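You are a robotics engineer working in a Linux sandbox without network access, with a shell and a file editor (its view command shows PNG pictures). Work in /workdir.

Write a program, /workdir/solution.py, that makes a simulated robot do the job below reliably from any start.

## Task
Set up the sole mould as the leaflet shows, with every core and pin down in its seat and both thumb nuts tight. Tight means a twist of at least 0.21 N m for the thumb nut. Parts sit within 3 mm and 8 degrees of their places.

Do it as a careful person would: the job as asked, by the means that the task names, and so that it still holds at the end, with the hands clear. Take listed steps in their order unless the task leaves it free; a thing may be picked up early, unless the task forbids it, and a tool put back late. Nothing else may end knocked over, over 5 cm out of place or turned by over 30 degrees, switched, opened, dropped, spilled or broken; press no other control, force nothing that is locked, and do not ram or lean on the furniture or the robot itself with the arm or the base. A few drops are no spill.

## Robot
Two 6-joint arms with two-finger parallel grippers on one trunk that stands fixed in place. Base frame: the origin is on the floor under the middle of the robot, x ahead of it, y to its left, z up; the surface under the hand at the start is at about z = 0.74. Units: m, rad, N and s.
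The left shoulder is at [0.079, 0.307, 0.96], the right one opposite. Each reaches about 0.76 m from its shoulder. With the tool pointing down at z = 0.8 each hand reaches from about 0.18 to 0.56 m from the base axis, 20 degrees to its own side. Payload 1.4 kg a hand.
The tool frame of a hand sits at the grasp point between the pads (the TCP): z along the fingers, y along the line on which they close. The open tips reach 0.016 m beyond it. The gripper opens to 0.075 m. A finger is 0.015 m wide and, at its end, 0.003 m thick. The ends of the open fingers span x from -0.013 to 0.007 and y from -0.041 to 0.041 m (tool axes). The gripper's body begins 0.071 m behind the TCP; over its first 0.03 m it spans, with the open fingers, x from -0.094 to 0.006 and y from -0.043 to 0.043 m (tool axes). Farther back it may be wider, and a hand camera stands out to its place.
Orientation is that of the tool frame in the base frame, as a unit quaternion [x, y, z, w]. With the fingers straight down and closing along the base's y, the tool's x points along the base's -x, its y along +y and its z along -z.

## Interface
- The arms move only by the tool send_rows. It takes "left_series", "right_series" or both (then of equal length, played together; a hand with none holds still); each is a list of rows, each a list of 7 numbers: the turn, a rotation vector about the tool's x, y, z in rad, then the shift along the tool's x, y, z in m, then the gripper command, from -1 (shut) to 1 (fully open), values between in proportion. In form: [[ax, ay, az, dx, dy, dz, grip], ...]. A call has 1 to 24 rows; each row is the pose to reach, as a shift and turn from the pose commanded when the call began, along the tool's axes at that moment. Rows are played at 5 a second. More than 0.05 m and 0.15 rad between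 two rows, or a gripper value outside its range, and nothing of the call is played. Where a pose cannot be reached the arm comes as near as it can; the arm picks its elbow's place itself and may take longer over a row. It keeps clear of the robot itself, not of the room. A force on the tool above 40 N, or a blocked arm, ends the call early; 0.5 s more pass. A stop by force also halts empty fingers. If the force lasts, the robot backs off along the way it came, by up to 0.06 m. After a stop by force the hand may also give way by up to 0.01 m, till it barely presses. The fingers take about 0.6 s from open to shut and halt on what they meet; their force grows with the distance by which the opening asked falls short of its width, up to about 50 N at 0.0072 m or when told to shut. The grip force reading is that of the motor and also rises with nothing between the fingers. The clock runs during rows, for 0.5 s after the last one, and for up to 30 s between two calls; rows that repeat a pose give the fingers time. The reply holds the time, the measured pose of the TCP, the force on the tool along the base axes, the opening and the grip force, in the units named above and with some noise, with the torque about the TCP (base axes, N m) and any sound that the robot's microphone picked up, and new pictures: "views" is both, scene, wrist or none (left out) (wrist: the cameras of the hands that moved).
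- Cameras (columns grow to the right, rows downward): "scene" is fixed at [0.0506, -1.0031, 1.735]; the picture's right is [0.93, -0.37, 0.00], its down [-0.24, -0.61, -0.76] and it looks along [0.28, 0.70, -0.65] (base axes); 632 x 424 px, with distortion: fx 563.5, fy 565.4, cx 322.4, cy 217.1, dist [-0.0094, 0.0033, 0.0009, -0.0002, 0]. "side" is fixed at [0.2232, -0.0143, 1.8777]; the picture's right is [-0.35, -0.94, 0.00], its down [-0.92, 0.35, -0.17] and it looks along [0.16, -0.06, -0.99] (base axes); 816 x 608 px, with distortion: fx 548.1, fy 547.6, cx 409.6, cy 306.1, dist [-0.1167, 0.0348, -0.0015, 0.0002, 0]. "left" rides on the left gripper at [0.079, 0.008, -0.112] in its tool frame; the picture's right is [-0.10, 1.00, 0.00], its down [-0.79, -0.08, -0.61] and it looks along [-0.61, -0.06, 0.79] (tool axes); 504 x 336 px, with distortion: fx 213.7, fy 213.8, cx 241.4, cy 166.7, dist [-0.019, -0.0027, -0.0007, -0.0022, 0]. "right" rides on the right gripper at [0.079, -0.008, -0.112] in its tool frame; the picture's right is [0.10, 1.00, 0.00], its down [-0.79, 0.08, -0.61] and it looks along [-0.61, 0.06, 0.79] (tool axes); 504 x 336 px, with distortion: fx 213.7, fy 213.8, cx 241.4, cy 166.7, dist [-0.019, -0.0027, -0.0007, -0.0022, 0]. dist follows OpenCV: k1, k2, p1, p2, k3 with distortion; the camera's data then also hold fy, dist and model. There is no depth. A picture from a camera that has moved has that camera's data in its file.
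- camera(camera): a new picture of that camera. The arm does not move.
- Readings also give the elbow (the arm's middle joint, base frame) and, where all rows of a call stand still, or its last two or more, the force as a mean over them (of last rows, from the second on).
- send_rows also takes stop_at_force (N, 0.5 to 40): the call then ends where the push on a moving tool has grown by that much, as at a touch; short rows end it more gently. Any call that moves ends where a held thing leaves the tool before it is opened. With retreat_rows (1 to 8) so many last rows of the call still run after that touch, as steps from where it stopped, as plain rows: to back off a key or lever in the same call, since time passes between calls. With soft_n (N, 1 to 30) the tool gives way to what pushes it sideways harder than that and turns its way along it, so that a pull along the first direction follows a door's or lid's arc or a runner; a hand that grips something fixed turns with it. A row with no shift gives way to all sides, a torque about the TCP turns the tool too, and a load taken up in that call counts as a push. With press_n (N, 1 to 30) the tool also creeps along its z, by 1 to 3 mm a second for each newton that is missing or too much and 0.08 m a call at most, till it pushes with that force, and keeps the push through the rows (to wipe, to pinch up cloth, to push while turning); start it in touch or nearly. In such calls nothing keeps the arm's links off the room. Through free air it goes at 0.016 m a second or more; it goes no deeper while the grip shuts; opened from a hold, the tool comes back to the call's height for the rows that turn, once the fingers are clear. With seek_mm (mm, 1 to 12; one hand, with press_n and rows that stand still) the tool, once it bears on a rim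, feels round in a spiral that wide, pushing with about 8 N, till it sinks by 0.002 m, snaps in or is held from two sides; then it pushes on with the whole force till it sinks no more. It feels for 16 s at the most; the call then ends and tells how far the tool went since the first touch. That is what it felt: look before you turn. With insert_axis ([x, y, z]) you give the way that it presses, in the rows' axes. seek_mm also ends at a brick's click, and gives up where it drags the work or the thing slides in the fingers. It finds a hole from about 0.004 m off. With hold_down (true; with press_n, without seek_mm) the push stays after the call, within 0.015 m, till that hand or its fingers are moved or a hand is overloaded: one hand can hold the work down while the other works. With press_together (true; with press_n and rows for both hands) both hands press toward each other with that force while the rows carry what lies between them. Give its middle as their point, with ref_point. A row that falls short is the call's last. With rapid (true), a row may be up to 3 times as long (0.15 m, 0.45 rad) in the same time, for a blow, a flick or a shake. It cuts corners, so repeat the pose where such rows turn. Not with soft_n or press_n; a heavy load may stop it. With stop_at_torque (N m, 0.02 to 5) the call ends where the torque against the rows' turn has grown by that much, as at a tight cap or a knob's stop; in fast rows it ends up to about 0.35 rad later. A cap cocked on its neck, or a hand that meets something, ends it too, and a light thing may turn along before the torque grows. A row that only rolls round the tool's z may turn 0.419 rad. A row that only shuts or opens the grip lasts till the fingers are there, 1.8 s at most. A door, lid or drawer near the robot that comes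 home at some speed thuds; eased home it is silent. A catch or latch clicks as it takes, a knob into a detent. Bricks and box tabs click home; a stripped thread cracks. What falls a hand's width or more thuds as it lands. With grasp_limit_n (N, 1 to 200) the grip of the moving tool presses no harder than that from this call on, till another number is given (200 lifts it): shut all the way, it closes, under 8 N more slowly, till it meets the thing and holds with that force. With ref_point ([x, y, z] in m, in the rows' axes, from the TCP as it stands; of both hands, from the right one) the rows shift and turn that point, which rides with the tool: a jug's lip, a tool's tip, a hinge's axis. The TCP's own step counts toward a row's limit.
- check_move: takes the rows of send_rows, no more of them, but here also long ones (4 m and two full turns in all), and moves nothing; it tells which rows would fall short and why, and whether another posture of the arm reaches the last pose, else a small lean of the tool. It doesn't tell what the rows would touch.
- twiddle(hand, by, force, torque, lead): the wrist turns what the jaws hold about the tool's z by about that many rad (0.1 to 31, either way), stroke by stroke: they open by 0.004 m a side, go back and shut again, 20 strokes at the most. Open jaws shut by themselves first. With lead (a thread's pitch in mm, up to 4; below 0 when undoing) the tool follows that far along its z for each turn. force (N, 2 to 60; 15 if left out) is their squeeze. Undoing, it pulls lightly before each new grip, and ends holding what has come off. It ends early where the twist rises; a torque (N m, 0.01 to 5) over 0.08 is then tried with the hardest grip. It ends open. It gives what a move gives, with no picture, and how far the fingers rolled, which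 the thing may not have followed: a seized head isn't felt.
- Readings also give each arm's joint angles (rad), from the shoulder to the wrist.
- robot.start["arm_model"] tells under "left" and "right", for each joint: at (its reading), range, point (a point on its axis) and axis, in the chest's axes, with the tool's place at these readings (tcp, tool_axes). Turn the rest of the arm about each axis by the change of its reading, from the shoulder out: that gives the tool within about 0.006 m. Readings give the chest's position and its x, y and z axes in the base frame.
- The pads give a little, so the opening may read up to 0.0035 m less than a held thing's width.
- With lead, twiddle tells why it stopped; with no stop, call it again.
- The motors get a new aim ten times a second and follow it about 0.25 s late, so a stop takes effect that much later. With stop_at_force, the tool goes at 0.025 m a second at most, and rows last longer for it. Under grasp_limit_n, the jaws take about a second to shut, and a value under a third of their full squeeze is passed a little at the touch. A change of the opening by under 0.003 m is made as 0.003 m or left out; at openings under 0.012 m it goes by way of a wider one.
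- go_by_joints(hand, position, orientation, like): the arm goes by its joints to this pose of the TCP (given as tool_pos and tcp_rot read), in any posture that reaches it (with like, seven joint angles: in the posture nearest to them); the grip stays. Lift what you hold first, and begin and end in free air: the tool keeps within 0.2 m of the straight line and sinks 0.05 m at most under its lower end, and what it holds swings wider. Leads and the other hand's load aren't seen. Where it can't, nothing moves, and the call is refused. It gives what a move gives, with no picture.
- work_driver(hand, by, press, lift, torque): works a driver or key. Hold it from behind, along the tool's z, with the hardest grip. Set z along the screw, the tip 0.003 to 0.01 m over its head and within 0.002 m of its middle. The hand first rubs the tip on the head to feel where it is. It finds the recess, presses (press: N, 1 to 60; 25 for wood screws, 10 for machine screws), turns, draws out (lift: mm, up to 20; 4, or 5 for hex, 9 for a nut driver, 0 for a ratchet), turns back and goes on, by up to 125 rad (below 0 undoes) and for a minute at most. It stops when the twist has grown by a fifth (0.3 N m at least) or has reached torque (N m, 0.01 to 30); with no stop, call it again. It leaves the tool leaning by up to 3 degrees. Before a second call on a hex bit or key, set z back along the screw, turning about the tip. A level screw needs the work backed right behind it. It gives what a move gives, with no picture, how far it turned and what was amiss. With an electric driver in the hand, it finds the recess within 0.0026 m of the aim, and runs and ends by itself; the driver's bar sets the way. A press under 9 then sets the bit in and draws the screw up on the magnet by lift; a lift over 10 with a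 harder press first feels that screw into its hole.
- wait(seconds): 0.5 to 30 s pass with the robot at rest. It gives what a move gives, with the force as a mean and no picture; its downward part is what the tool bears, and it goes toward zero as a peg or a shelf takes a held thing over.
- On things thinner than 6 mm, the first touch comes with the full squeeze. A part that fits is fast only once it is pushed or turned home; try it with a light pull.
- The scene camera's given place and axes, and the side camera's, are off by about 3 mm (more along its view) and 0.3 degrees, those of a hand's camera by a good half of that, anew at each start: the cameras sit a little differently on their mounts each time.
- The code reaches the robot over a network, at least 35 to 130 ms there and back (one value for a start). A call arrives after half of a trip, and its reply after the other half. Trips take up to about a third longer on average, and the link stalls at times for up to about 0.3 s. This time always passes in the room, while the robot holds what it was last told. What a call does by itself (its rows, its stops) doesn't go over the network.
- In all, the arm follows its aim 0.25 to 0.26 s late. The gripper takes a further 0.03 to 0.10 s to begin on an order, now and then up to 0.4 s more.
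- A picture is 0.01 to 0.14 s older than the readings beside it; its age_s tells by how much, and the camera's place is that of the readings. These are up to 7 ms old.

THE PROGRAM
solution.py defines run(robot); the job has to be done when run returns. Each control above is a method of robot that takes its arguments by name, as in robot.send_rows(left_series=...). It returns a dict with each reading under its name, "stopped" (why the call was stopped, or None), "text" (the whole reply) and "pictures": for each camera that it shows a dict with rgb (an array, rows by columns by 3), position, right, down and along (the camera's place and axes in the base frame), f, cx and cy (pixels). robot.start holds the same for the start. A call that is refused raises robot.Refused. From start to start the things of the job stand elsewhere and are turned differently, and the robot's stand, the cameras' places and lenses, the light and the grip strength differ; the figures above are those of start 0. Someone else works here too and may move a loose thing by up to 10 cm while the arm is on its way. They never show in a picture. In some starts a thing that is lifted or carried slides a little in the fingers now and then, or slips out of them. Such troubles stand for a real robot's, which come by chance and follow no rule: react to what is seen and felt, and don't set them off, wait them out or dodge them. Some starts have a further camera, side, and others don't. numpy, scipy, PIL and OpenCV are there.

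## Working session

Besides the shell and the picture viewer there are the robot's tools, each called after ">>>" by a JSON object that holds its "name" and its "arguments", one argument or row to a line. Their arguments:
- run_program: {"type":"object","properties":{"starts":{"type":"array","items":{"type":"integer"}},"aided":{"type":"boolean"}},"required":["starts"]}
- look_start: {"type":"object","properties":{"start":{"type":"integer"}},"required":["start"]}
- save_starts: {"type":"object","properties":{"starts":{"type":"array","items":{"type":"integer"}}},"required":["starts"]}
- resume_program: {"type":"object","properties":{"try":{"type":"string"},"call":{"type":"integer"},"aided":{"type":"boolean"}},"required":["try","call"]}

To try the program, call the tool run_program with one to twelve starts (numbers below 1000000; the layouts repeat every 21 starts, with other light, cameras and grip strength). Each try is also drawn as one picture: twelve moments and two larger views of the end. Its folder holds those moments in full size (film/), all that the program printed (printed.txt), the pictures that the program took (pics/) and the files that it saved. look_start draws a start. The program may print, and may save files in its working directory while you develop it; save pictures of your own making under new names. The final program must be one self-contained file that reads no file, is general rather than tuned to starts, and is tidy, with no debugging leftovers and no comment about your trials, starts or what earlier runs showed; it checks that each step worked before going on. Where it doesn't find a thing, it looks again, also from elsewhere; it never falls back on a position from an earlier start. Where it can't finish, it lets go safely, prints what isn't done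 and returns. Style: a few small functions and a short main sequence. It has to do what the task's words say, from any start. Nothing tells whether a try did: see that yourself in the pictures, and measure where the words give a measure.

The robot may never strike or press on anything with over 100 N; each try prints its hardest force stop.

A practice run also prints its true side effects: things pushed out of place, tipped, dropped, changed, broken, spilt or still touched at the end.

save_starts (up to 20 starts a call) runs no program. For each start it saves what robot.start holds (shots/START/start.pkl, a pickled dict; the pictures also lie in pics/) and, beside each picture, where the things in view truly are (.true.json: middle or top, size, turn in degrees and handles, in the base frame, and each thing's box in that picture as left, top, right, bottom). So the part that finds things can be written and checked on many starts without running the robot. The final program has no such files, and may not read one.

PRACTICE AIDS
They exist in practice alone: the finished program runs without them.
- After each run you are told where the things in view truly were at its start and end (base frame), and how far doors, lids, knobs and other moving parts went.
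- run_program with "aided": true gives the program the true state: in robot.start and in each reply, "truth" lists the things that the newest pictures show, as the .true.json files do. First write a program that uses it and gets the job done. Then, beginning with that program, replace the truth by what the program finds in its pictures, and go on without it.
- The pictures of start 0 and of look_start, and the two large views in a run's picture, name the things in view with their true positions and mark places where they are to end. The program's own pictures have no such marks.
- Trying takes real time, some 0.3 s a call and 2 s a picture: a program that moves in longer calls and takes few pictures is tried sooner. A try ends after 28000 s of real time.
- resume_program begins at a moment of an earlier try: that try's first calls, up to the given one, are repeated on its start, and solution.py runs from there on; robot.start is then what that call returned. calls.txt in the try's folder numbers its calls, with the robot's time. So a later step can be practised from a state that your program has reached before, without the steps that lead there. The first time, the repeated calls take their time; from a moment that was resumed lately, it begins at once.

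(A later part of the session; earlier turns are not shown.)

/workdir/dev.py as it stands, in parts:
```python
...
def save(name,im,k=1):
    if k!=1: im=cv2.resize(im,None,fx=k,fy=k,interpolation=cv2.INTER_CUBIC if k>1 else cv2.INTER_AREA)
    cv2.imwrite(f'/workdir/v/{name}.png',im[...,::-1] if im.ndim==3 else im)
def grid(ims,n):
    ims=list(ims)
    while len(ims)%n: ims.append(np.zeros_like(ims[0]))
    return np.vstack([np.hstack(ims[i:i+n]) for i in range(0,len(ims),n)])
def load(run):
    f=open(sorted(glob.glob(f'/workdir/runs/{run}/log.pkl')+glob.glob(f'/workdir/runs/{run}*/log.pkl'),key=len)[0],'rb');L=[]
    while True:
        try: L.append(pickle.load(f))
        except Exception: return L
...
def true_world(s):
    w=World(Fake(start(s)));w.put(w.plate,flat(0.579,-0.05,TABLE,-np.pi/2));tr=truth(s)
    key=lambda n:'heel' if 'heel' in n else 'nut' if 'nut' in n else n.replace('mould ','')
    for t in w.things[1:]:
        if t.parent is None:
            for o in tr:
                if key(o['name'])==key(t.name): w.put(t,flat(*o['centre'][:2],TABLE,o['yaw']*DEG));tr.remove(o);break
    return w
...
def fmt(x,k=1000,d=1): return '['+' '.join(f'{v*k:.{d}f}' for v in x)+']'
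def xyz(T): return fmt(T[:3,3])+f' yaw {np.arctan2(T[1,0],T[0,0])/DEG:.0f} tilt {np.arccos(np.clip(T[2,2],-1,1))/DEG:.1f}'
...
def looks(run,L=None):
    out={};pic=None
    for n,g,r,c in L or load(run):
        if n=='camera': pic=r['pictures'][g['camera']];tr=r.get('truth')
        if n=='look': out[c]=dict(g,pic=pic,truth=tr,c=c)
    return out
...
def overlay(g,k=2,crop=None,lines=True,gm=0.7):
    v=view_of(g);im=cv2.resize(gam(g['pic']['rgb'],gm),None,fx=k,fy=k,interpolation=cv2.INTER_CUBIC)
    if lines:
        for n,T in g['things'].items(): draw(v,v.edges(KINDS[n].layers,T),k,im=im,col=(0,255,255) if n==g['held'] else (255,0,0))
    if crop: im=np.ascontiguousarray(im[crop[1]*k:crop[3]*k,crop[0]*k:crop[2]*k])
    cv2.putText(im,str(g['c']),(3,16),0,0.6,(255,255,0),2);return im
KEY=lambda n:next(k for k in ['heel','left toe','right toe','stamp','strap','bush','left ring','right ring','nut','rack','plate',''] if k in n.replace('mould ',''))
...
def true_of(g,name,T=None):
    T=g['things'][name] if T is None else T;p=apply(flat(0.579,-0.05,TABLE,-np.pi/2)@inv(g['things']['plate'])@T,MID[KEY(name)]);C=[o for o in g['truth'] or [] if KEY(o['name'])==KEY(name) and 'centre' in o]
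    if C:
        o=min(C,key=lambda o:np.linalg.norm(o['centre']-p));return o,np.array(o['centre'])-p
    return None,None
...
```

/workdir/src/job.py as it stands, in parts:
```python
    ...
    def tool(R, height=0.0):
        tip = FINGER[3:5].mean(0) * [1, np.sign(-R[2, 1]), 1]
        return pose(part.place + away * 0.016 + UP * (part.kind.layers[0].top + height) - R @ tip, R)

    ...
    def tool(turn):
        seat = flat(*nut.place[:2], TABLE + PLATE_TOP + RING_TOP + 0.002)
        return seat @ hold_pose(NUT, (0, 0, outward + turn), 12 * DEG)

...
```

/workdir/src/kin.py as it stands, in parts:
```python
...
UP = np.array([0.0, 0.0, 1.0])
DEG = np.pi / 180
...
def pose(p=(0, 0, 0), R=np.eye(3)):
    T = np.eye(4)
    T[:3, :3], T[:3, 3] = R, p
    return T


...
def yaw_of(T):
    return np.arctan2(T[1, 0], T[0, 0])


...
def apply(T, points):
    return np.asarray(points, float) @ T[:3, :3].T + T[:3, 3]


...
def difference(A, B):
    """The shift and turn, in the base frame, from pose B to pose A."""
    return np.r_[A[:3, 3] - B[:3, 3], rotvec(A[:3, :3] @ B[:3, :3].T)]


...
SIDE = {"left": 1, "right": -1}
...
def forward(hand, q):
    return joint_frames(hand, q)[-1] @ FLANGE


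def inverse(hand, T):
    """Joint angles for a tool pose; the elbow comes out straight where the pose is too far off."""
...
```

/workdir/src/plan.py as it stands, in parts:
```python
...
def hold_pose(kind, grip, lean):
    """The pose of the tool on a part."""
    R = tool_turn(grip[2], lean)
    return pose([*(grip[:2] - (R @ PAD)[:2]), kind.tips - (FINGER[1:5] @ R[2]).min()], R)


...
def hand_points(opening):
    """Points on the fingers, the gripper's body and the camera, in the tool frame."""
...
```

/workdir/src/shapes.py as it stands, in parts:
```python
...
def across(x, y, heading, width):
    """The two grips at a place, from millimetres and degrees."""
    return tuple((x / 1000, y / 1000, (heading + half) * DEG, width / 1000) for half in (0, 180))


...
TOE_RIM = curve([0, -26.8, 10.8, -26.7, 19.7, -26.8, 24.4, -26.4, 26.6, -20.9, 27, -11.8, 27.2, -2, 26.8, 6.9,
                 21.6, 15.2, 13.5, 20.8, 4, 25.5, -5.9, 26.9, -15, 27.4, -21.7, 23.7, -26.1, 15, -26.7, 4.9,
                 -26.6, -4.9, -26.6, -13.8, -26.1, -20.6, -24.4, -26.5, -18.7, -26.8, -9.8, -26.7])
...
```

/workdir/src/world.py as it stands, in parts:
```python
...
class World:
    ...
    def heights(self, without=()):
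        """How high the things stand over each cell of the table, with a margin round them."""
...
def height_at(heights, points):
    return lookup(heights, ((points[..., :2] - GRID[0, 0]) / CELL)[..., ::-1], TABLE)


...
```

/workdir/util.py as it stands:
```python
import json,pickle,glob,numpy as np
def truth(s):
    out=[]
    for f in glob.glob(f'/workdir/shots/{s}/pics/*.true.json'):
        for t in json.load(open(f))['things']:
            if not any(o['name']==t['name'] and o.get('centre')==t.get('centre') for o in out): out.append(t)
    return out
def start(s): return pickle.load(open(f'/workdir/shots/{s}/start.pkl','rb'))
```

```bash
cd /workdir; python3 - <<'E'
exec(open('dev.py').read())
ims=[]
for s,cs in ((10,(656,664,671,680,688,717,742,767)),(6,(737,742,747,752))):
    L=load(f'010_start{s}');LK=looks(None,L);S={c:g for n,g,r,c in L if n=='state'}
    for c in cs:
        g=LK[c];print(c,'q',fmt(g['q'],1000,0),'dq',fmt(g['q']-S[c-1]['q'],1000,0),g['pic']['age_s']);ims.append(overlay(g,1))
save('a',grid(ims,4))
# drift between state and following look, by q3
D=[]
for s in (0,10,4,6,14,2):
    L=load(f'010_start{s}');LK=looks(None,L);S={c:g for n,g,r,c in L if n=='state'}
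    for c,g in LK.items():
        if c-1 in S and S[c-1]['hand']==g['hand']: D.append(np.r_[s,c,g['q'],np.abs(g['q']-S[c-1]['q']).max(),len(g['seen'])])
D=np.array(D)
for j in (1,2):
  o=np.argsort(D[:,2+j]*(1 if j==2 else -1))[:400]
  for i in np.array_split(o,16): print(j,round(D[i,2+j].mean(),2),np.round(np.percentile(D[i,8]*1000,[25,50,90]),1),round((D[i,9]==0).mean(),2))
E
```

```text
656 q [-198 1218 -1041 786 149 -277] dq [-0 0 9 6 1 -2] 0.088
664 q [-199 1210 -1027 778 147 -279] dq [0 0 -3 1 0 -2] 0.087
671 q [-194 1346 -1107 809 132 -282] dq [-0 0 10 6 1 -0] 0.086
680 q [-198 1220 -1049 781 150 -277] dq [-0 4 -1 6 2 -2] 0.065
688 q [-198 1223 -1046 788 146 -278] dq [-0 0 12 8 1 -2] 0.084
717 q [95 1328 -1103 404 65 -63] dq [-0 -5 8 -4 0 -1] 0.08
742 q [98 1330 -1109 434 40 -41] dq [-0 -2 1 -2 0 0] 0.067
767 q [100 1340 -1133 413 45 -41] dq [0 0 19 -9 -0 0] 0.068
737 q [161 1268 -1151 865 -52 86] dq [-0 -4 9 -5 1 -1] 0.047
742 q [146 1182 -906 630 46 -45] dq [-1 -5 10 -6 1 -1] 0.021
747 q [148 1285 -1173 882 22 -17] dq [0 -1 -3 -2 -0 -1] 0.029
752 q [-25 1313 -1150 605 72 -65] dq [0 -5 9 -6 0 -1] 0.035
1 1.41 [ 2.1  4.6 15.5] 0.08
1 1.35 [ 2.5  8.1 19.5] 0.16
1 1.32 [1.2 2.4 7.9] 0.24
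1 1.31 [ 1.4  2.6 12.2] 0.08
1 1.3 [ 3.1  4.1 11.1] 0.04
1 1.28 [ 2.6  3.5 11. ] 0.12
1 1.27 [ 1.7  2.9 10.4] 0.08
1 1.26 [ 2.   3.5 13.1] 0.04
1 1.25 [1.1 1.6 7.9] 0.08
1 1.24 [ 2.1  4.3 10.2] 0.0
1 1.23 [2.5 3.9 7.8] 0.08
1 1.22 [2.5 3.9 9.2] 0.12
1 1.21 [1.5 2.3 7.9] 0.08
1 1.21 [1.4 2.9 6. ] 0.0
1 1.2 [1.6 4.3 9.9] 0.0
1 1.19 [1.2 1.6 6. ] 0.0
2 -1.25 [ 5.8 10.8 54.4] 0.08
2 -1.18 [ 9.6 12.8 51.6] 0.28
2 -1.13 [ 8.7 12.4 50.1] 0.12
2 -1.1 [ 2.7  9.6 41.4] 0.2
2 -1.08 [ 4.9  7.4 31.6] 0.12
2 -1.04 [ 5.5 11.9 32.5] 0.12
2 -1.02 [ 4.4 19.7 35.2] 0.08
2 -1.0 [ 2.2  4.1 20.4] 0.0
2 -0.98 [ 2.2  4.  14.6] 0.08
2 -0.97 [ 2.4  4.2 16.4] 0.04
2 -0.95 [2.5 3.5 9.4] 0.0
2 -0.94 [2.1 2.9 7.3] 0.08
2 -0.92 [2.6 3.4 8. ] 0.08
2 -0.91 [1.6 3.5 6.7] 0.04
2 -0.9 [ 1.9  4.2 10.8] 0.0
2 -0.89 [1.4 2.6 5.9] 0.0
```

View /workdir/v/a.png

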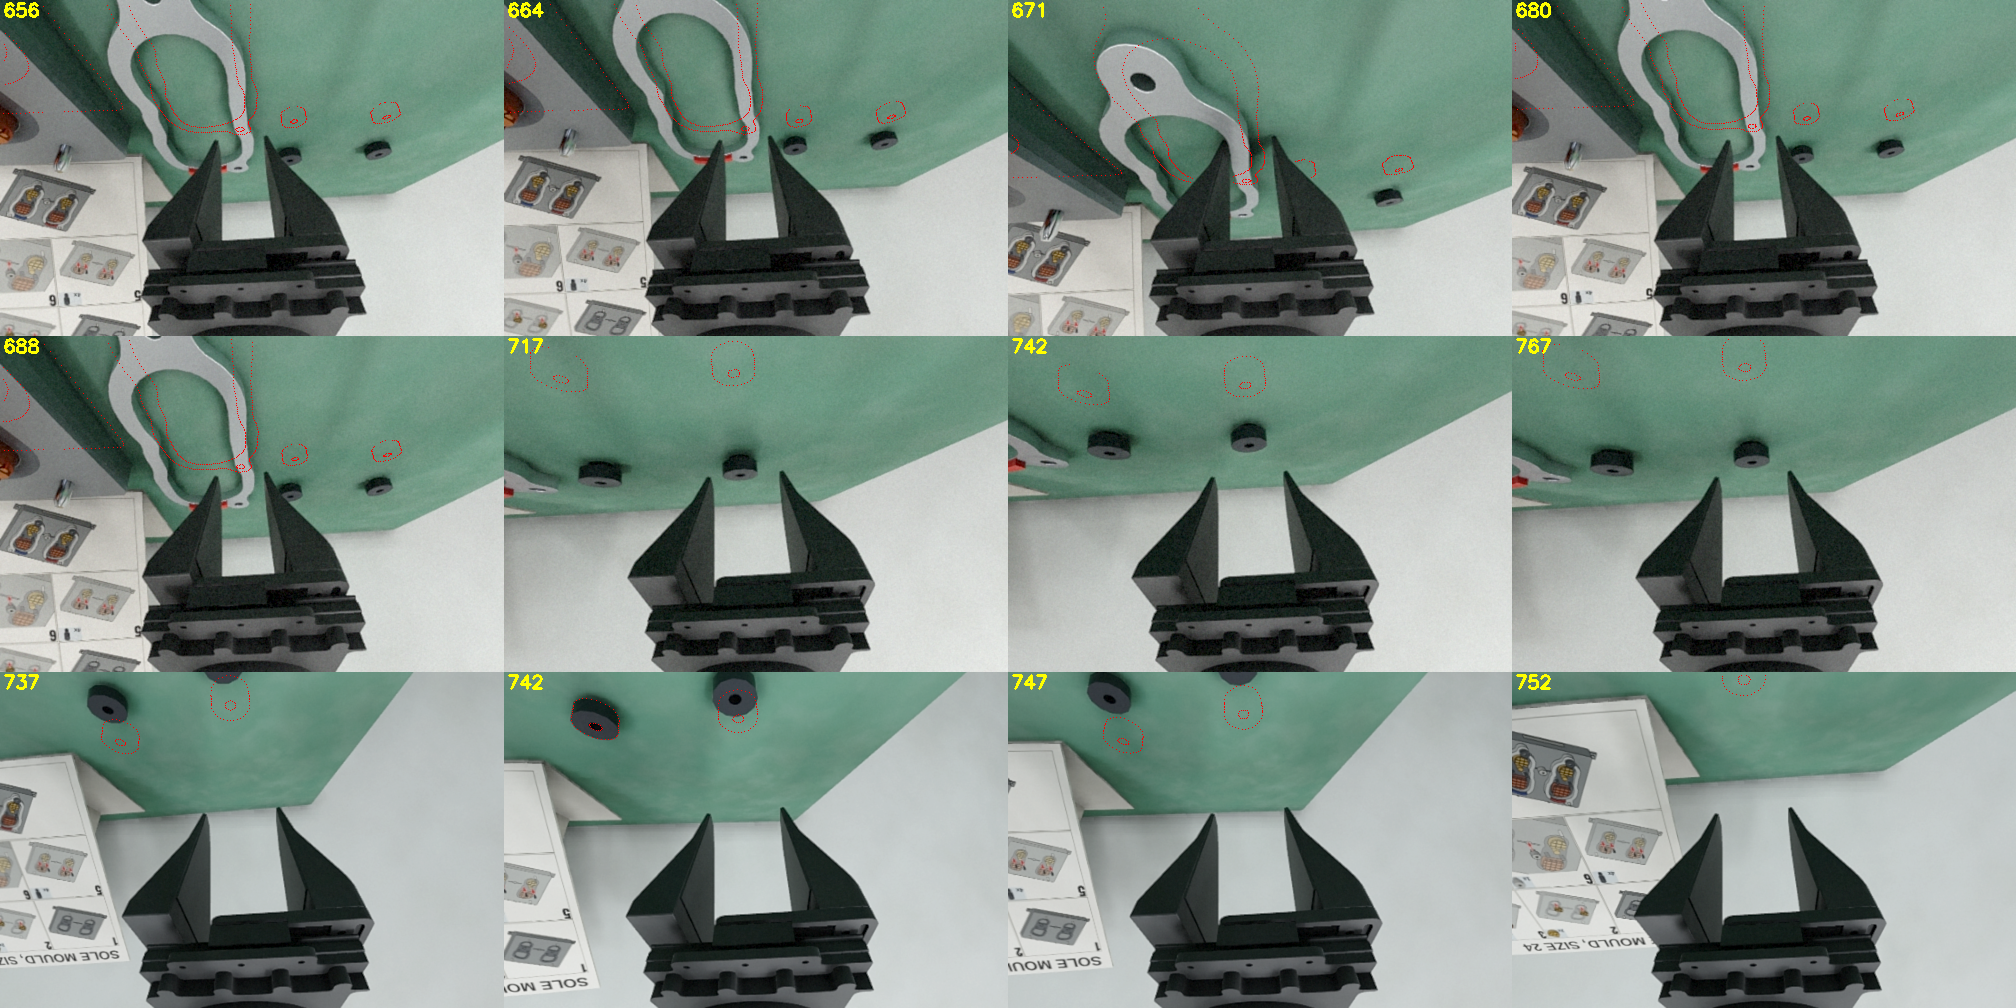

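```bash
cd /workdir; python3 - <<'E'
exec(open('dev.py').read())
import matplotlib;matplotlib.use('Agg');import matplotlib.pyplot as plt
E
python3 - <<'E'
exec(open('/workdir/dev.py').read())
D=[]
for s in (0,10,4,6,14,2):
    L=load(f'010_start{s}');LK=looks(None,L);S={c:g for n,g,r,c in L if n=='state'};R={c:r for n,g,r,c in L if n=='send_rows'}
    sh={}
    for n,g,r,c in L:
        if n in('learn','miss'): sh.setdefault(c,[]).append((g['share'],np.abs(g.get('motion',np.zeros(6))[:3]).max(),g.get('surprise',0)))
    for c,g in LK.items():
        if c-1 in S and S[c-1]['hand']==g['hand'] and c in sh and c>60:
            d=difference(forward(g['hand'],g['q']),forward(g['hand'],S[c-1]['q']));x=np.array(sh[c])
            bad=x[:,0].max()<0.4 or x[0,2]>60
            D.append(np.r_[s,c,g['q'],np.linalg.norm(d[3:]),bad])
            if bad or np.linalg.norm(d[3:])>0.008: print(s,c,g['hand'][0],fmt(g['q'],1000,0),fmt(g['q']-S[c-1]['q'],1000,0),'bad' if bad else '',g['pic']['age_s'],(g['held'] or '')[:12],x[0].round(3))
D=np.array(D)
for a,b in ((-1.3,-1.15),(-1.15,-1.05),(-1.05,-1.0),(-1,-.95),(-.95,-.9),(-.9,-.8),(-.8,-.6),(-.6,2)):
    i=(D[:,4]>a)&(D[:,4]<=b);print(a,b,i.sum(),D[i,9].mean().round(2),np.percentile(D[i,8]*1000,[50,90]).round(1))
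E
```

```text
0 235 r [340 1165 -827 734 -143 348] [-0 -1 1 0 -0 1] bad 0.033 right toe co [ 0.705  0.006 73.21 ]
0 354 r [596 1187 -895 748 -116 350] [0 -0 10 -2 1 -0]  0.034  [ 0.625  0.002 35.112]
0 420 r [581 1225 -1005 673 -9 90] [-0 -3 -3 -2 2 0]  0.021 right strap  [ 0.593  0.001 13.142]
0 435 r [580 1308 -1179 860 -3 92] [-1 -3 20 -4 1 -0] bad 0.024  [0.118 0.    0.   ]
0 552 r [-337 1196 -1103 1383 477 1781] [-1 10 -40 14 -2 -0] bad 0.019  [  0.994   0.009 139.985]
0 588 r [-334 1197 -1113 1390 474 1787] [-1 19 -40 22 -2 1] bad 0.02  [  0.993   0.01  154.354]
0 624 r [-335 1184 -1130 1381 474 1786] [-1 18 -40 20 -2 1] bad 0.047  [  0.993   0.015 346.016]
0 660 r [-336 1178 -1113 1382 476 1778] [-1 13 -30 17 -3 -0] bad 0.021  [  0.601   0.012 116.341]
10 314 r [332 1285 -1100 897 -159 308] [1 -2 -11 4 -0 1]  0.085 right toe co [0.712 0.001 9.763]
10 316 r [332 1340 -1192 972 -153 309] [1 -1 13 2 -1 1]  0.067 right toe co [ 0.712  0.002 18.731]
10 344 r [332 1329 -1173 940 -151 307] [0 1 47 -10 1 -1]  0.093 right toe co [0.323 0.    0.   ]
10 361 l [-265 1169 -1095 1371 466 1865] [-1 19 -38 22 0 -2] bad 0.068  [0.228 0.    0.   ]
10 397 l [-265 1168 -1070 1359 466 1865] [-2 18 -37 18 -0 -1] bad 0.072  [0.227 0.    0.   ]
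10 433 l [-264 1147 -1047 1342 466 1865] [-1 15 -33 16 -1 -1] bad 0.074  [ 0.985  0.008 81.307]
10 656 l [-198 1218 -1041 786 149 -277] [-0 0 9 6 1 -2] bad 0.088  [0.227 0.    0.   ]
10 659 l [-208 864 -507 874 -22 51] [0 -1 3 -3 -1 1] bad 0.08  [0.113 0.    0.   ]
10 664 l [-199 1210 -1027 778 147 -279] [0 0 -3 1 0 -2] bad 0.087  [0.204 0.    0.   ]
10 671 l [-194 1346 -1107 809 132 -282] [-0 0 10 6 1 -0] bad 0.086  [0.259 0.    0.   ]
10 675 l [-209 867 -514 834 -22 51] [0 1 -1 -2 -1 1] bad 0.095  [0.132 0.    0.   ]
10 680 l [-198 1220 -1049 781 150 -277] [-0 4 -1 6 2 -2] bad 0.065  [0.246 0.    0.   ]
10 683 l [-209 867 -511 878 -16 48] [-0 1 2 -2 -2 2] bad 0.084  [0.13 0.   0.  ]
10 688 l [-198 1223 -1046 788 146 -278] [-0 0 12 8 1 -2] bad 0.084  [0.245 0.    0.   ]
10 717 l [95 1328 -1103 404 65 -63] [-0 -5 8 -4 0 -1] bad 0.08  [0.012 0.    0.   ]
10 721 l [150 1031 -726 792 -68 136] [-0 -0 1 1 0 -0] bad 0.083  [0.11 0.   0.  ]
10 742 l [98 1330 -1109 434 40 -41] [-0 -2 1 -2 0 0] bad 0.067  [0.016 0.    0.   ]
10 746 l [151 1031 -729 793 -70 136] [-1 0 1 0 1 -1] bad 0.063  [0.232 0.    0.   ]
10 748 l [-263 1168 -1081 1359 468 1862] [-1 25 -38 27 -0 -0]  0.095  [ 0.992  0.003 16.597]
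10 767 l [100 1340 -1133 413 45 -41] [0 0 19 -9 -0 0] bad 0.068  [0. 0. 0.]
10 790 l [100 1341 -1155 414 47 -43] [-0 -5 10 -10 -0 0] bad 0.076  [0.032 0.    0.   ]
10 813 l [115 1348 -1163 429 -27 19] [-0 1 5 -13 -1 1] bad 0.096  [0.017 0.    0.   ]
10 815 l [-159 1171 -395 -247 78 1483] [-1 1 -3 2 0 2] bad 0.076  [0.166 0.    0.   ]
10 823 l [-167 1137 8 -686 81 1492] [-1 -0 -3 2 1 -1] bad 0.091  [0.23 0.   0.  ]
10 860 l [-74 1335 -1087 565 82 -113] [-1 -3 6 -4 1 -1] bad 0.092  [  0.63    0.009 122.584]
10 884 l [-157 1182 -434 -229 73 1486] [-1 -0 1 1 -0 -0] bad 0.084  [0. 0. 0.]
10 890 l [-165 1345 -454 -449 73 1491] [-1 -0 -3 2 -0 -1] bad 0.078  [  0.84    0.011 115.916]
10 892 l [-153 1150 -17 -683 58 1497] [-1 -0 -2 1 1 -0] bad 0.069  [0.292 0.    0.   ]
4 327 r [348 1207 -896 783 -175 247] [0 4 1 3 -1 -1] bad 0.119 right toe co [ 0.676  0.003 60.885]
4 367 r [344 1221 -916 787 -172 241] [-0 3 -4 12 1 0]  0.111 right toe co [ 0.663  0.003 56.789]
4 369 r [343 1224 -939 813 -172 240] [0 1 -7 3 -0 -0] bad 0.097 right toe co [ 0.694  0.003 67.786]
4 648 r [-334 1038 -502 761 317 -996] [-1 -1 2 -2 -0 -1] bad 0.104  [  0.682   0.005 187.432]
4 709 r [-221 1118 -648 690 14 -117] [1 1 -2 1 0 0] bad 0.105  [ 0.745  0.003 94.509]
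6 157 l [-523 1338 -1223 879 340 -425] [-0 6 -10 7 1 -1] bad 0.036 left toe cor [0.174 0.    0.   ]
6 737 l [161 1268 -1151 865 -52 86] [-0 -4 9 -5 1 -1] bad 0.047  [0.078 0.    0.   ]
6 740 l [154 983 -740 1129 24 -108] [-0 -2 10 -2 2 -0] bad 0.034  [  0.996   0.009 163.855]
6 742 l [146 1182 -906 630 46 -45] [-1 -5 10 -6 1 -1] bad 0.021  [  0.964   0.015 132.485]
6 747 l [148 1285 -1173 882 22 -17] [0 -1 -3 -2 -0 -1] bad 0.029  [0. 0. 0.]
6 762 l [149 1454 -1173 780 18 -17] [-0 -3 1 -5 0 -1] bad 0.049  [0.091 0.    0.   ]
6 765 l [-13 1201 -952 616 -1 6] [-1 -1 1 -1 1 -1] bad 0.043  [  0.908   0.013 180.426]
6 767 l [-7 1394 -1123 569 -1 6] [-0 -6 14 -7 -0 -1] bad 0.044  [  0.789   0.02  244.076]
6 771 l [-9 1308 -792 332 4 8] [-1 0 1 -1 1 -1] bad 0.052  [  0.697   0.016 180.812]
14 580 r [593 1380 -1215 740 -60 64] [0 -8 17 -9 0 -1] bad 0.023 right strap  [ 0.649  0.003 78.631]
14 582 r [594 1380 -1237 733 -61 64] [-0 -11 13 -12 0 0]  0.036 right strap  [ 0.648  0.001 17.269]
14 585 r [592 1213 -889 551 -50 43] [-0 -2 9 -5 0 -1] bad 0.046 right strap  [ 0.628  0.004 75.676]
14 597 r [592 1296 -1074 703 -51 41] [-0 -3 21 -4 0 -0]  0.038 right strap  [0.665 0.001 8.489]
14 603 r [591 1354 -1220 782 -51 45] [-1 -15 26 -15 1 -0] bad 0.051 right strap  [  0.661   0.004 112.067]
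14 605 r [594 1348 -1197 753 -51 45] [-0 -10 34 -13 1 -0] bad 0.041 right strap  [ 0.647  0.002 65.965]
14 607 r [594 1354 -1227 771 -51 48] [-1 -6 13 -7 1 0] bad 0.044 right strap  [ 0.671  0.003 61.443]
2 190 l [-61 1085 -669 893 38 -85] [1 -0 -7 -3 -0 0]  0.039  [0.397 0.    0.   ]
2 471 l [-265 1127 -1046 1354 468 1866] [-1 7 -22 3 0 -0]  0.054  [0.684 0.001 0.088]
2 717 l [-486 1128 -960 1032 271 -525] [0 -9 29 -8 2 -1]  0.027 left ring [ 0.696  0.003 29.604]
2 731 l [-483 1229 -1072 1083 274 -532] [-0 1 -5 3 -0 -0] bad 0.043  [  0.707   0.005 106.504]
2 769 l [45 1279 -1063 604 369 -356] [0 4 -0 4 0 -2] bad 0.047  [0. 0. 0.]
2 778 r [-329 1203 -1185 1407 460 1793] [-1 -47 88 -49 0 -0]  0.047  [ 0.73   0.004 22.913]
-1.3 -1.15 38 0.29 [ 2.2 10.6]
-1.15 -1.05 63 0.22 [2.  7.3]
-1.05 -1.0 49 0.1 [1.8 6.6]
-1 -0.95 79 0.01 [1.2 2.5]
-0.95 -0.9 92 0.02 [1.2 2.3]
-0.9 -0.8 307 0.01 [1.1 2. ]
-0.8 -0.6 846 0.01 [1.1 2.4]
-0.6 2 1027 0.01 [1.5 3.4]Traceback (most recent call last):
  File "<stdin>", line 2, in <module>
ModuleNotFoundError: No module named 'matplotlib'
```

```bash
cd /workdir; cat exp/plans.py; python3 - <<'E'
exec(open('/workdir/dev.py').read())
for s in range(21):
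    tr=truth(s);out=[]
    for k,ab in (('heel','H'),('left toe','TL'),('right toe','TR'),('left ring','RL'),('right ring','RR'),('nut','N'),('rack','K')):
        for o in tr:
            if KEY(o['name'])==k: c=o['centre'];out.append(f"{ab}{c[0]*100:.0f},{c[1]*100:.0f}"+(f"/{o['yaw']:.0f}" if k!='nut' else f"({np.hypot(c[0]-.06,abs(c[1])-.3)*100:.0f})"))
    print(s,' '.join(out))
E
```

```text
exec(open('/workdir/dev.py').read())
for s in STARTS:
    w=true_world(s);out=[];t0=time.time()
    for seat in w.seats:
        part=min([p for p in w.parts if p.kind is seat.kind and p.parent is not w.plate],key=lambda p:p.place[0]);o=''
        for _ in range(3):
            c=plan_carry(w,part,seat)
            if c is None:
                o+='X';a=(part.place-w.arms[0].base)*[1,1,0];w.put(part,pose(a*(0.635/np.linalg.norm(a)-1))@part.T);continue
            o+=f"{c.arm.hand[0]}{lean_of(c.hold):.0f}({c.cost:.1f})";part.parent,part.local=c.goal.parent,c.goal.local
            if part.parent is w.plate: break
        part.parent,part.local=seat.parent,seat.local;out.append(o)
    print(s,' '.join(out),f'{time.time()-t0:.0f}s')
0 H39,30/-113 H46,29/-86 TL57,39/-110 TR56,31/-101 RL47,17/-100 RR56,-25/-97 N66,23(60) N78,24(73) K56,-44/-115
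1 H40,27/-86 H48,37/-72 TL56,42/-86 TR57,28/-116 RL50,16/-101 RR57,-27/-104 N64,28(58) N79,24(73) K46,-43/-111
2 H42,26/-90 H44,36/-55 TL58,39/-57 TR58,27/-90 RL58,15/-93 RR49,-26/-90 N72,31(66) N71,38(66) K46,-41/-99
3 H50,26/-123 H37,37/-66 TL56,39/-95 TR58,28/-77 RL60,14/-82 RR60,-27/-107 N74,28(68) N76,34(70) K47,-44/-98
4 H49,28/-101 H39,29/-49 TL57,38/-99 TR57,29/-114 RL51,17/-98 RR66,-29/-85 N67,26(61) N67,33(61) K54,-45/-69
5 H37,26/-112 H41,37/-95 TL57,41/-108 TR55,32/-98 RL61,15/-78 RR60,-27/-88 N70,30(64) N77,37(72) K44,-41/-67
6 H41,27/-99 H46,37/-43 TL57,38/-88 TR57,30/-109 RL53,18/-90 RR46,-27/-112 N69,30(63) N66,40(61) K56,-45/-63
7 H40,15/-95 H42,31/-39 TL56,40/-80 TR56,30/-102 RL57,15/-93 RR48,-30/-95 N73,31(67) N68,37(62) K56,-46/-61
8 H36,20/-88 H48,40/-85 TL60,42/-97 TR58,31/-94 RL55,16/-91 RR54,-27/-90 N75,30(69) N70,26(64) K55,-42/-63
9 H39,20/-105 H36,27/-71 TL56,37/-85 TR58,29/-100 RL59,17/-80 RR52,-30/-94 N75,26(69) N70,33(64) K53,-44/-117
10 H37,18/-98 H45,22/-90 TL59,39/-80 TR55,28/-100 RL68,16/-87 RR58,-30/-90 N76,26(70) N76,37(70) K42,-42/-86
11 H50,29/-102 H36,25/-52 TL57,42/-84 TR58,29/-97 RL54,17/-80 RR62,-30/-85 N73,31(67) N64,38(58) K50,-46/-112
12 H39,22/-136 H42,38/-96 TL58,40/-53 TR55,28/-82 RL57,16/-84 RR59,-24/-99 N68,26(63) N65,32(59) K52,-44/-120
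13 H41,25/-98 H44,32/-58 TL58,39/-69 TR57,29/-72 RL57,17/-96 RR58,-28/-90 N66,27(60) N74,32(68) K51,-42/-68
14 H46,28/-86 H47,40/-77 TL56,40/-94 TR57,28/-103 RL55,18/-90 RR47,-27/-104 N77,19(72) N68,32(62) K52,-44/-94
15 H37,17/-116 H37,26/-104 TL56,41/-68 TR56,28/-107 RL55,17/-97 RR50,-27/-102 N71,28(65) N74,35(69) K48,-43/-118
16 H41,30/-92 H48,31/-64 TL59,38/-80 TR56,29/-102 RL57,16/-78 RR55,-27/-80 N73,25(67) N74,32(68) K48,-42/-73
17 H42,19/-136 H38,28/-100 TL58,39/-79 TR55,29/-99 RL62,16/-94 RR59,-25/-88 N62,28(56) N69,26(63) K43,-43/-81
18 H36,18/-124 H40,27/-70 TL56,38/-81 TR56,28/-103 RL59,18/-89 RR60,-27/-94 N70,28(64) N64,31(58) K48,-42/-105
19 H40,19/-84 H47,26/-60 TL57,39/-78 TR58,28/-105 RL59,15/-84 RR54,-32/-89 N69,26(64) N76,26(70) K49,-46/-73
20 H43,28/-72 H43,38/-58 TL58,41/-97 TR56,33/-96 RL55,18/-87 RR50,-27/-63 N72,24(66) N64,33(58) K53,-46/-101
```

```bash
cd /workdir; cat >> dev.py <<'E'
def slides(run,L=None,thr=1.5):
    """true in-hand change from the first picture after the grasp"""
    L=L or load(run);LK=looks(run,L);took=[(c,g) for n,g,r,c in L if n=='took']
    for c0,t in took:
        out=[];prev=None
        for c,g in LK.items():
            if c<c0: continue
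            if c>c0 and g['held']!=t['thing']: break
            if g['q'][2]<-0.98: continue
            T=g['tool']@t['local'];o,d=true_of(g,t['thing'],T)
            if o is None or np.linalg.norm(d)>0.03: continue
            dy=(o['yaw']-yaw_of(T)/DEG+180)%360-180
            cur=np.r_[d*1000,(o['tilt']-np.arccos(min(1,T[2,2]))/DEG)/1.5]
            if prev is None or np.abs(cur-prev).max()>thr: out.append(f"{c} z{T[2,3]*1000:.0f} {fmt(d,1000,0)} t{o['tilt']:.0f}/{np.arccos(min(1,T[2,2]))/DEG:.0f}");prev=cur
        print(KEY(t['thing']),' | '.join(out[:6]))
E
python3 - <<'E'
exec(open('/workdir/dev.py').read())
for s in (0,10,4): print('==',s);slides(f'010_start{s}')
E
```

```text
== 0
heel 38 z740 [-0 -1 -0] t0/0 | 59 z778 [0 0 -0] t1/1
heel 90 z740 [0 -1 0] t0/0
left toe 141 z740 [0 -2 1] t0/0 | 148 z767 [-0 0 1] t0/1 | 156 z770 [0 -0 0] t3/2 | 177 z766 [-0 -0 0] t1/2
right toe 189 z740 [1 -1 0] t0/0
right toe 206 z740 [1 -1 1] t0/0 | 208 z751 [2 -2 -1] t2/2 | 211 z815 [0 1 0] t1/1
right toe 228 z740 [0 0 1] t0/0
stamp 337 z746 [-0 0 1] t0/0
stamp 364 z746 [-0 2 0] t0/0 | 369 z823 [-0 -0 1] t1/1
strap 397 z746 [-0 3 0] t1/0 | 404 z773 [0 0 1] t2/1
strap 446 z746 [-0 2 0] t1/0 | 457 z778 [-1 -0 1] t1/1
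strap 477 z746 [-0 2 0] t0/0 | 482 z822 [-1 -0 1] t1/1
strap 508 z746 [0 2 -0] t1/0 | 513 z820 [-1 -0 1] t1/1
bush 537 z746 [2 1 0] t0/0
left ring 695 z740 [1 -0 -0] t0/0
right ring 729 z740 [-0 -0 0] t0/0
nut 765 z740 [-0 -1 1] t0/0 | 770 z831 [-1 1 0] t1/1
nut 1019 z740 [0 -1 0] t0/0 | 1025 z832 [-1 1 -0] t1/0
== 10
heel 35 z740 [0 -5 1] t0/0 | 40 z817 [0 0 1] t1/1
heel 85 z740 [0 -2 1] t0/0 | 87 z758 [0 -3 0] t2/2
heel 102 z740 [0 -2 0] t0/0 | 109 z767 [1 -0 0] t3/2 | 127 z779 [0 -0 -1] t3/2
left toe 154 z740 [0 -1 1] t0/0 | 161 z772 [0 0 -0] t1/2 | 186 z770 [1 0 -3] t0/1 | 248 z773 [0 -0 -5] t7/2 | 250 z770 [1 0 -3] t0/2
right toe 268 z740 [0 -2 1] t0/0 | 270 z754 [2 -3 -0] t1/1 | 273 z813 [1 -0 1] t1/1
right toe 301 z740 [-0 -0 1] t0/0
stamp 475 z746 [0 1 1] t1/0
stamp 500 z746 [-0 -0 1] t1/0
strap 535 z746 [-1 -1 0] t0/0
strap 560 z746 [0 1 0] t1/0 | 562 z771 [-1 -1 1] t1/0
strap 585 z746 [-0 1 0] t0/0
strap 612 z746 [0 0 0] t0/0
bush 635 z746 [0 0 0] t0/0
right ring 697 z740 [1 -0 0] t0/0
== 4
heel 35 z740 [1 -2 0] t0/0 | 40 z819 [0 0 0] t1/0
heel 81 z740 [1 -1 0] t0/0 | 110 z772 [-1 -0 0] t1/1
left toe 127 z740 [1 -1 1] t0/0 | 132 z805 [0 0 0] t4/4
right toe 211 z740 [0 -1 1] t0/0
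right toe 234 z740 [1 -1 1] t0/0
right toe 254 z740 [0 0 0] t0/0 | 327 z775 [-2 -1 -2] t3/2 | 329 z780 [-0 1 -0] t3/2 | 367 z771 [-2 -1 0] t3/2 | 369 z774 [2 1 1] t3/3 | 373 z779 [-0 -0 0] t3/2
stamp 470 z746 [1 0 0] t0/0 | 481 z780 [-1 -0 0] t1/1
stamp 499 z746 [-0 1 0] t0/0 | 506 z774 [-1 -1 0] t1/1
strap 526 z746 [1 1 0] t0/0 | 539 z781 [-1 -1 1] t0/1
strap 567 z746 [0 2 0] t1/0 | 572 z823 [-0 0 0] t1/1
strap 598 z746 [0 1 -0] t0/0
strap 663 z746 [1 1 0] t2/0 | 668 z818 [-1 -1 0] t1/1
bush 713 z746 [1 1 0] t0/0 | 722 z780 [-1 -1 0] t1/1
left ring 739 z740 [1 -0 -0] t0/0
right ring 767 z740 [0 1 -0] t0/0 | 797 z773 [-0 -2 0] t1/1
nut 814 z740 [-1 -0 0] t1/0
nut 912 z740 [-0 -2 1] t0/0 | 917 z825 [-1 1 1] t1/1
```

```bash
cd /workdir; python3 - <<'E'
exec(open('/workdir/dev.py').read())
w=true_world(0)
for p,s in zip(w.parts[:2],w.seats[:2]): p.parent,p.local=s.parent,s.local
H=w.heights(w.parts[2:4])
def clr(tool,op):
    P=apply(tool,hand_points(op));P=P[np.linalg.norm(P-tool[:3,3],axis=1)>0.06];return (P[:,2]-height_at(H,P)).min()*1000
for k,arm,grips in ((2,w.arms[0],[(0,-4,90),(0,-12,90),(1,-3,55),(1,-3,65)]),(3,w.arms[1],[(0,-4,90),(-1,-3,125)])):
    seat=w.seats[k]
    for g in grips:
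        G=across(*g,55)[0]
        print(seat.name,g,[f"{l}: {inverse(arm.hand,pose(UP*0.011)@seat.T@hold_pose(seat.kind,G,l*DEG))[2]:.2f} c{clr(seat.T@hold_pose(seat.kind,G,l*DEG),0.065):.0f}" for l in range(28,47,3)])
for p,s in zip(w.parts[:6],w.seats[:6]): p.parent,p.local=s.parent,s.local
H=w.heights(w.parts[6:7]);seat=w.seats[6];arm=w.arms[1]
for h in (105,120,135):
    G=across(0,0,h,12)[0]
    print(seat.name,h,[f"{l}: {inverse(arm.hand,pose(UP*0.019)@seat.T@hold_pose(seat.kind,G,l*DEG))[2]:.2f} c{clr(seat.T@hold_pose(seat.kind,G,l*DEG),0.022):.0f}" for l in range(28,47,3)])
for s in (0,10,4,6,14,2):
    L=load(f'010_start{s}');LK=looks(None,L)
    g=LK[max(LK)];print(s,'plate',xyz(g['things']['plate']),'q3 read-true',[round(float(np.median([g['q'][2]-inverse(h,g['tool'])[2] for g in LK.values() if g['hand']==h and -0.9<g['q'][2]<-0.6])),3) for h in SIDE])
for a in range(100,140,5):
    j=np.array([np.sin(a*DEG),-np.cos(a*DEG)]);d=TOE_RIM@j;A,B=TOE_RIM[d.argmin()],TOE_RIM[d.argmax()];print(a,fmt(A),fmt(B),fmt((A+B)/2),round(np.ptp(d)*1000,1),round(np.arctan2(*(B-A)[::-1])/DEG+90-a,1))
E
```

```text
left toe core (0, -4, 90) ['28: -1.33 c44', '31: -1.33 c36', '34: -1.33 c28', '37: -1.24 c20', '40: -0.91 c12', '43: -0.74 c4', '46: -0.61 c-4']
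left toe core (0, -12, 90) ['28: -1.33 c28', '31: -1.33 c21', '34: -1.33 c13', '37: -0.99 c6', '40: -0.80 c-1', '43: -0.66 c-9', '46: -0.54 c-16']
left toe core (1, -3, 55) ['28: -1.33 c50', '31: -1.33 c45', '34: -1.33 c38', '37: -0.93 c30', '40: -0.74 c23', '43: -0.60 c16', '46: -0.48 c8']
left toe core (1, -3, 65) ['28: -1.33 c50', '31: -1.33 c45', '34: -1.33 c38', '37: -0.91 c30', '40: -0.72 c23', '43: -0.58 c16', '46: -0.47 c8']
right toe core (0, -4, 90) ['28: -0.98 c44', '31: -0.77 c36', '34: -0.62 c28', '37: -0.49 c20', '40: -0.39 c12', '43: -0.30 c4', '46: -0.21 c-4']
right toe core (-1, -3, 125) ['28: -1.00 c50', '31: -0.78 c45', '34: -0.63 c38', '37: -0.50 c30', '40: -0.40 c23', '43: -0.30 c16', '46: -0.22 c8']
left strap pin of the left sole 105 ['28: -1.33 c38', '31: -1.33 c45', '34: -1.18 c37', '37: -0.87 c30', '40: -0.70 c23', '43: -0.57 c16', '46: -0.46 c8']
left strap pin of the left sole 120 ['28: -1.33 c52', '31: -1.33 c43', '34: -1.02 c37', '37: -0.79 c30', '40: -0.63 c23', '43: -0.51 c16', '46: -0.40 c8']
left strap pin of the left sole 135 ['28: -1.33 c46', '31: -1.33 c44', '34: -1.08 c38', '37: -0.83 c30', '40: -0.66 c23', '43: -0.54 c16', '46: -0.43 c8']
0 plate [574.9 -46.7 740.0] yaw -90 tilt 0.0 q3 read-true [-0.007, 0.128]
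10 plate [571.6 -49.4 740.0] yaw -89 tilt 0.0 q3 read-true [0.053, -0.038]
4 plate [578.4 -45.0 740.0] yaw -90 tilt 0.0 q3 read-true [-0.02, 0.061]
6 plate [582.0 -51.3 740.0] yaw -90 tilt 0.0 q3 read-true [-0.084, -0.066]
14 plate [575.3 -51.1 740.0] yaw -90 tilt 0.0 q3 read-true [-0.019, 0.027]
2 plate [582.4 -51.6 740.0] yaw -90 tilt 0.0 q3 read-true [-0.162, -0.094]
100 [-25.9 -20.4] [26.6 4.6] [0.3 -7.9] 56.0 15.6
105 [-25.6 -22.0] [26.0 6.8] [0.2 -7.6] 57.3 14.2
110 [-25.1 -23.4] [26.0 6.8] [0.4 -8.3] 58.4 10.6
115 [-25.1 -23.4] [25.2 8.9] [0.0 -7.2] 59.3 7.7
120 [-24.5 -24.6] [24.0 11.0] [-0.3 -6.8] 59.9 6.2
125 [-24.5 -24.6] [22.7 12.9] [-0.9 -5.8] 60.2 3.5
130 [-24.5 -24.6] [22.7 12.9] [-0.9 -5.8] 60.3 -1.5
135 [-23.7 -25.6] [21.1 14.8] [-1.3 -5.4] 60.2 -3.0
```

```bash
cd /workdir; python3 - <<'E'
exec(open('/workdir/dev.py').read())
for s in (0,4,6,14):
    L=load(f'010_start{s}');LK=looks(None,L);print('\n==',s)
    for n,g,r,c in L:
        if n=='stroke':
            lk=LK[c+1];z=[o['centre'][2] for o in lk['truth'] if 'nut' in o['name'] and np.linalg.norm(o['centre'][:2]-lk['tool'][:2,3])<0.03]
            print(f"S{g['torque']:.2f}/{g['opening']*1000:.0f}/{z[0]*1000-780 if z else -1:.0f}",end=' ')
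        if n=='twist': print(f"{g['turned']*1000:.0f}({g['lag'][5]*1000:.0f})",end=' ')
        if n=='trouble' and 'nut' in g['thing']: print('!'+g['text'][-70:-45])
        if n=='plan' and 'nut' in g['thing']: print('\nplan',c)
E
grep -h -i -A3 "nut" runs/010_start4/printed.txt | head; ls runs/010_start4
```

```text
== 0

plan 756
S-0.00/29/18 S0.09/29/18 S-0.01/28/17 S0.04/29/16 S-0.04/29/16 S0.03/28/15 S0.01/29/14 S-0.04/29/14 S-0.00/28/13 S0.05/29/12 S0.00/29/12 S0.10/29/11 S0.08/29/11 S0.09/29/11 S0.00/21/11 S0.04/29/11 S0.05/29/11 S0.14/29/11 7(52) 5(54) 7(52) 7(52) 5(54) 7(52) 6(53) 7(52) 5(54) 5(54) 6(53) 5(54) 6(53) 5(54) 5(54) 5(54) 4(55) !

plan 1011
S0.08/29/18 S0.07/29/18 S0.08/27/17 S0.06/29/16 S0.08/29/16 S0.08/28/15 S0.04/29/14 S0.08/29/14 S0.08/28/13 S0.08/29/12 S0.07/29/12 !e held thing left the too
S0.13/29/11 5(54) 6(53) 5(54) 5(54) 5(54) 4(55) 5(54) 4(55) 5(54) 5(54) 4(55) 
== 4

plan 805
S0.02/28/18 S0.04/29/18 S0.08/29/17 S0.08/28/16 S0.13/29/16 35(24) 37(22) 36(23) 34(25) 34(25) 33(26) 37(22) 32(27) 33(26) 32(27) 31(28) 31(28) 30(29) 35(24) 34(25) 29(30) 30(29) 33(26) 29(30) 29(30) 
plan 904
S-0.02/29/18 S-0.05/28/18 S-0.02/29/17 S-0.02/30/16 S-0.05/28/16 S-0.03/29/15 S0.02/29/14 S-0.04/28/14 S-0.01/29/13 S-0.01/29/12 S-0.01/27/12 !e held thing left the too
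S0.17/29/11 9(50) 7(52) 7(52) 7(52) 9(50) 9(50) 7(52) 7(52) 8(51) 8(51) 7(52) 6(53) 7(52) 7(52) 7(52) 5(54) 6(53) 7(52) 6(53) 6(53) 
== 6

plan 734
!

plan 740
!

plan 745
!

plan 750
!

plan 756
!

plan 762
!

plan 822
S0.12/28/18 S0.12/29/18 S0.12/30/17 S0.11/28/16 S0.07/29/16 S0.08/29/15 S0.07/28/14 S0.11/29/14 S0.07/29/13 S0.09/28/12 S0.09/29/12 !e held thing left the too
!e held thing left the too
!e held thing left the too
!e held thing left the too

== 14

plan 833
S-0.01/29/18 S0.04/28/18 S0.10/29/17 S0.03/30/16 S0.02/28/16 S0.03/29/15 S0.03/29/14 S0.05/28/14 S0.05/29/13 S0.05/29/12 S0.02/28/12 !e held thing left the too
S0.24/28/11 8(51) 7(52) 9(50) 7(52) 7(52) 7(52) 5(54) 7(52) 7(52) 6(53) 7(52) 6(53) 6(53) 7(52) 7(52) 7(52) 8(51) 8(51) 9(50) 11(48) !

plan 1005
S0.18/29/18 36(23) 30(29) 31(28) 31(28) 29(30) 32(27) 30(29) 30(29) 29(30) 30(29) 31(28) 31(28) 30(29) 30(29) 31(28) 30(29) 29(30) 27(32) 25(34) 26(33) calls.txt
film
film.png
log.pkl
pics
printed.txt
solution.py
```

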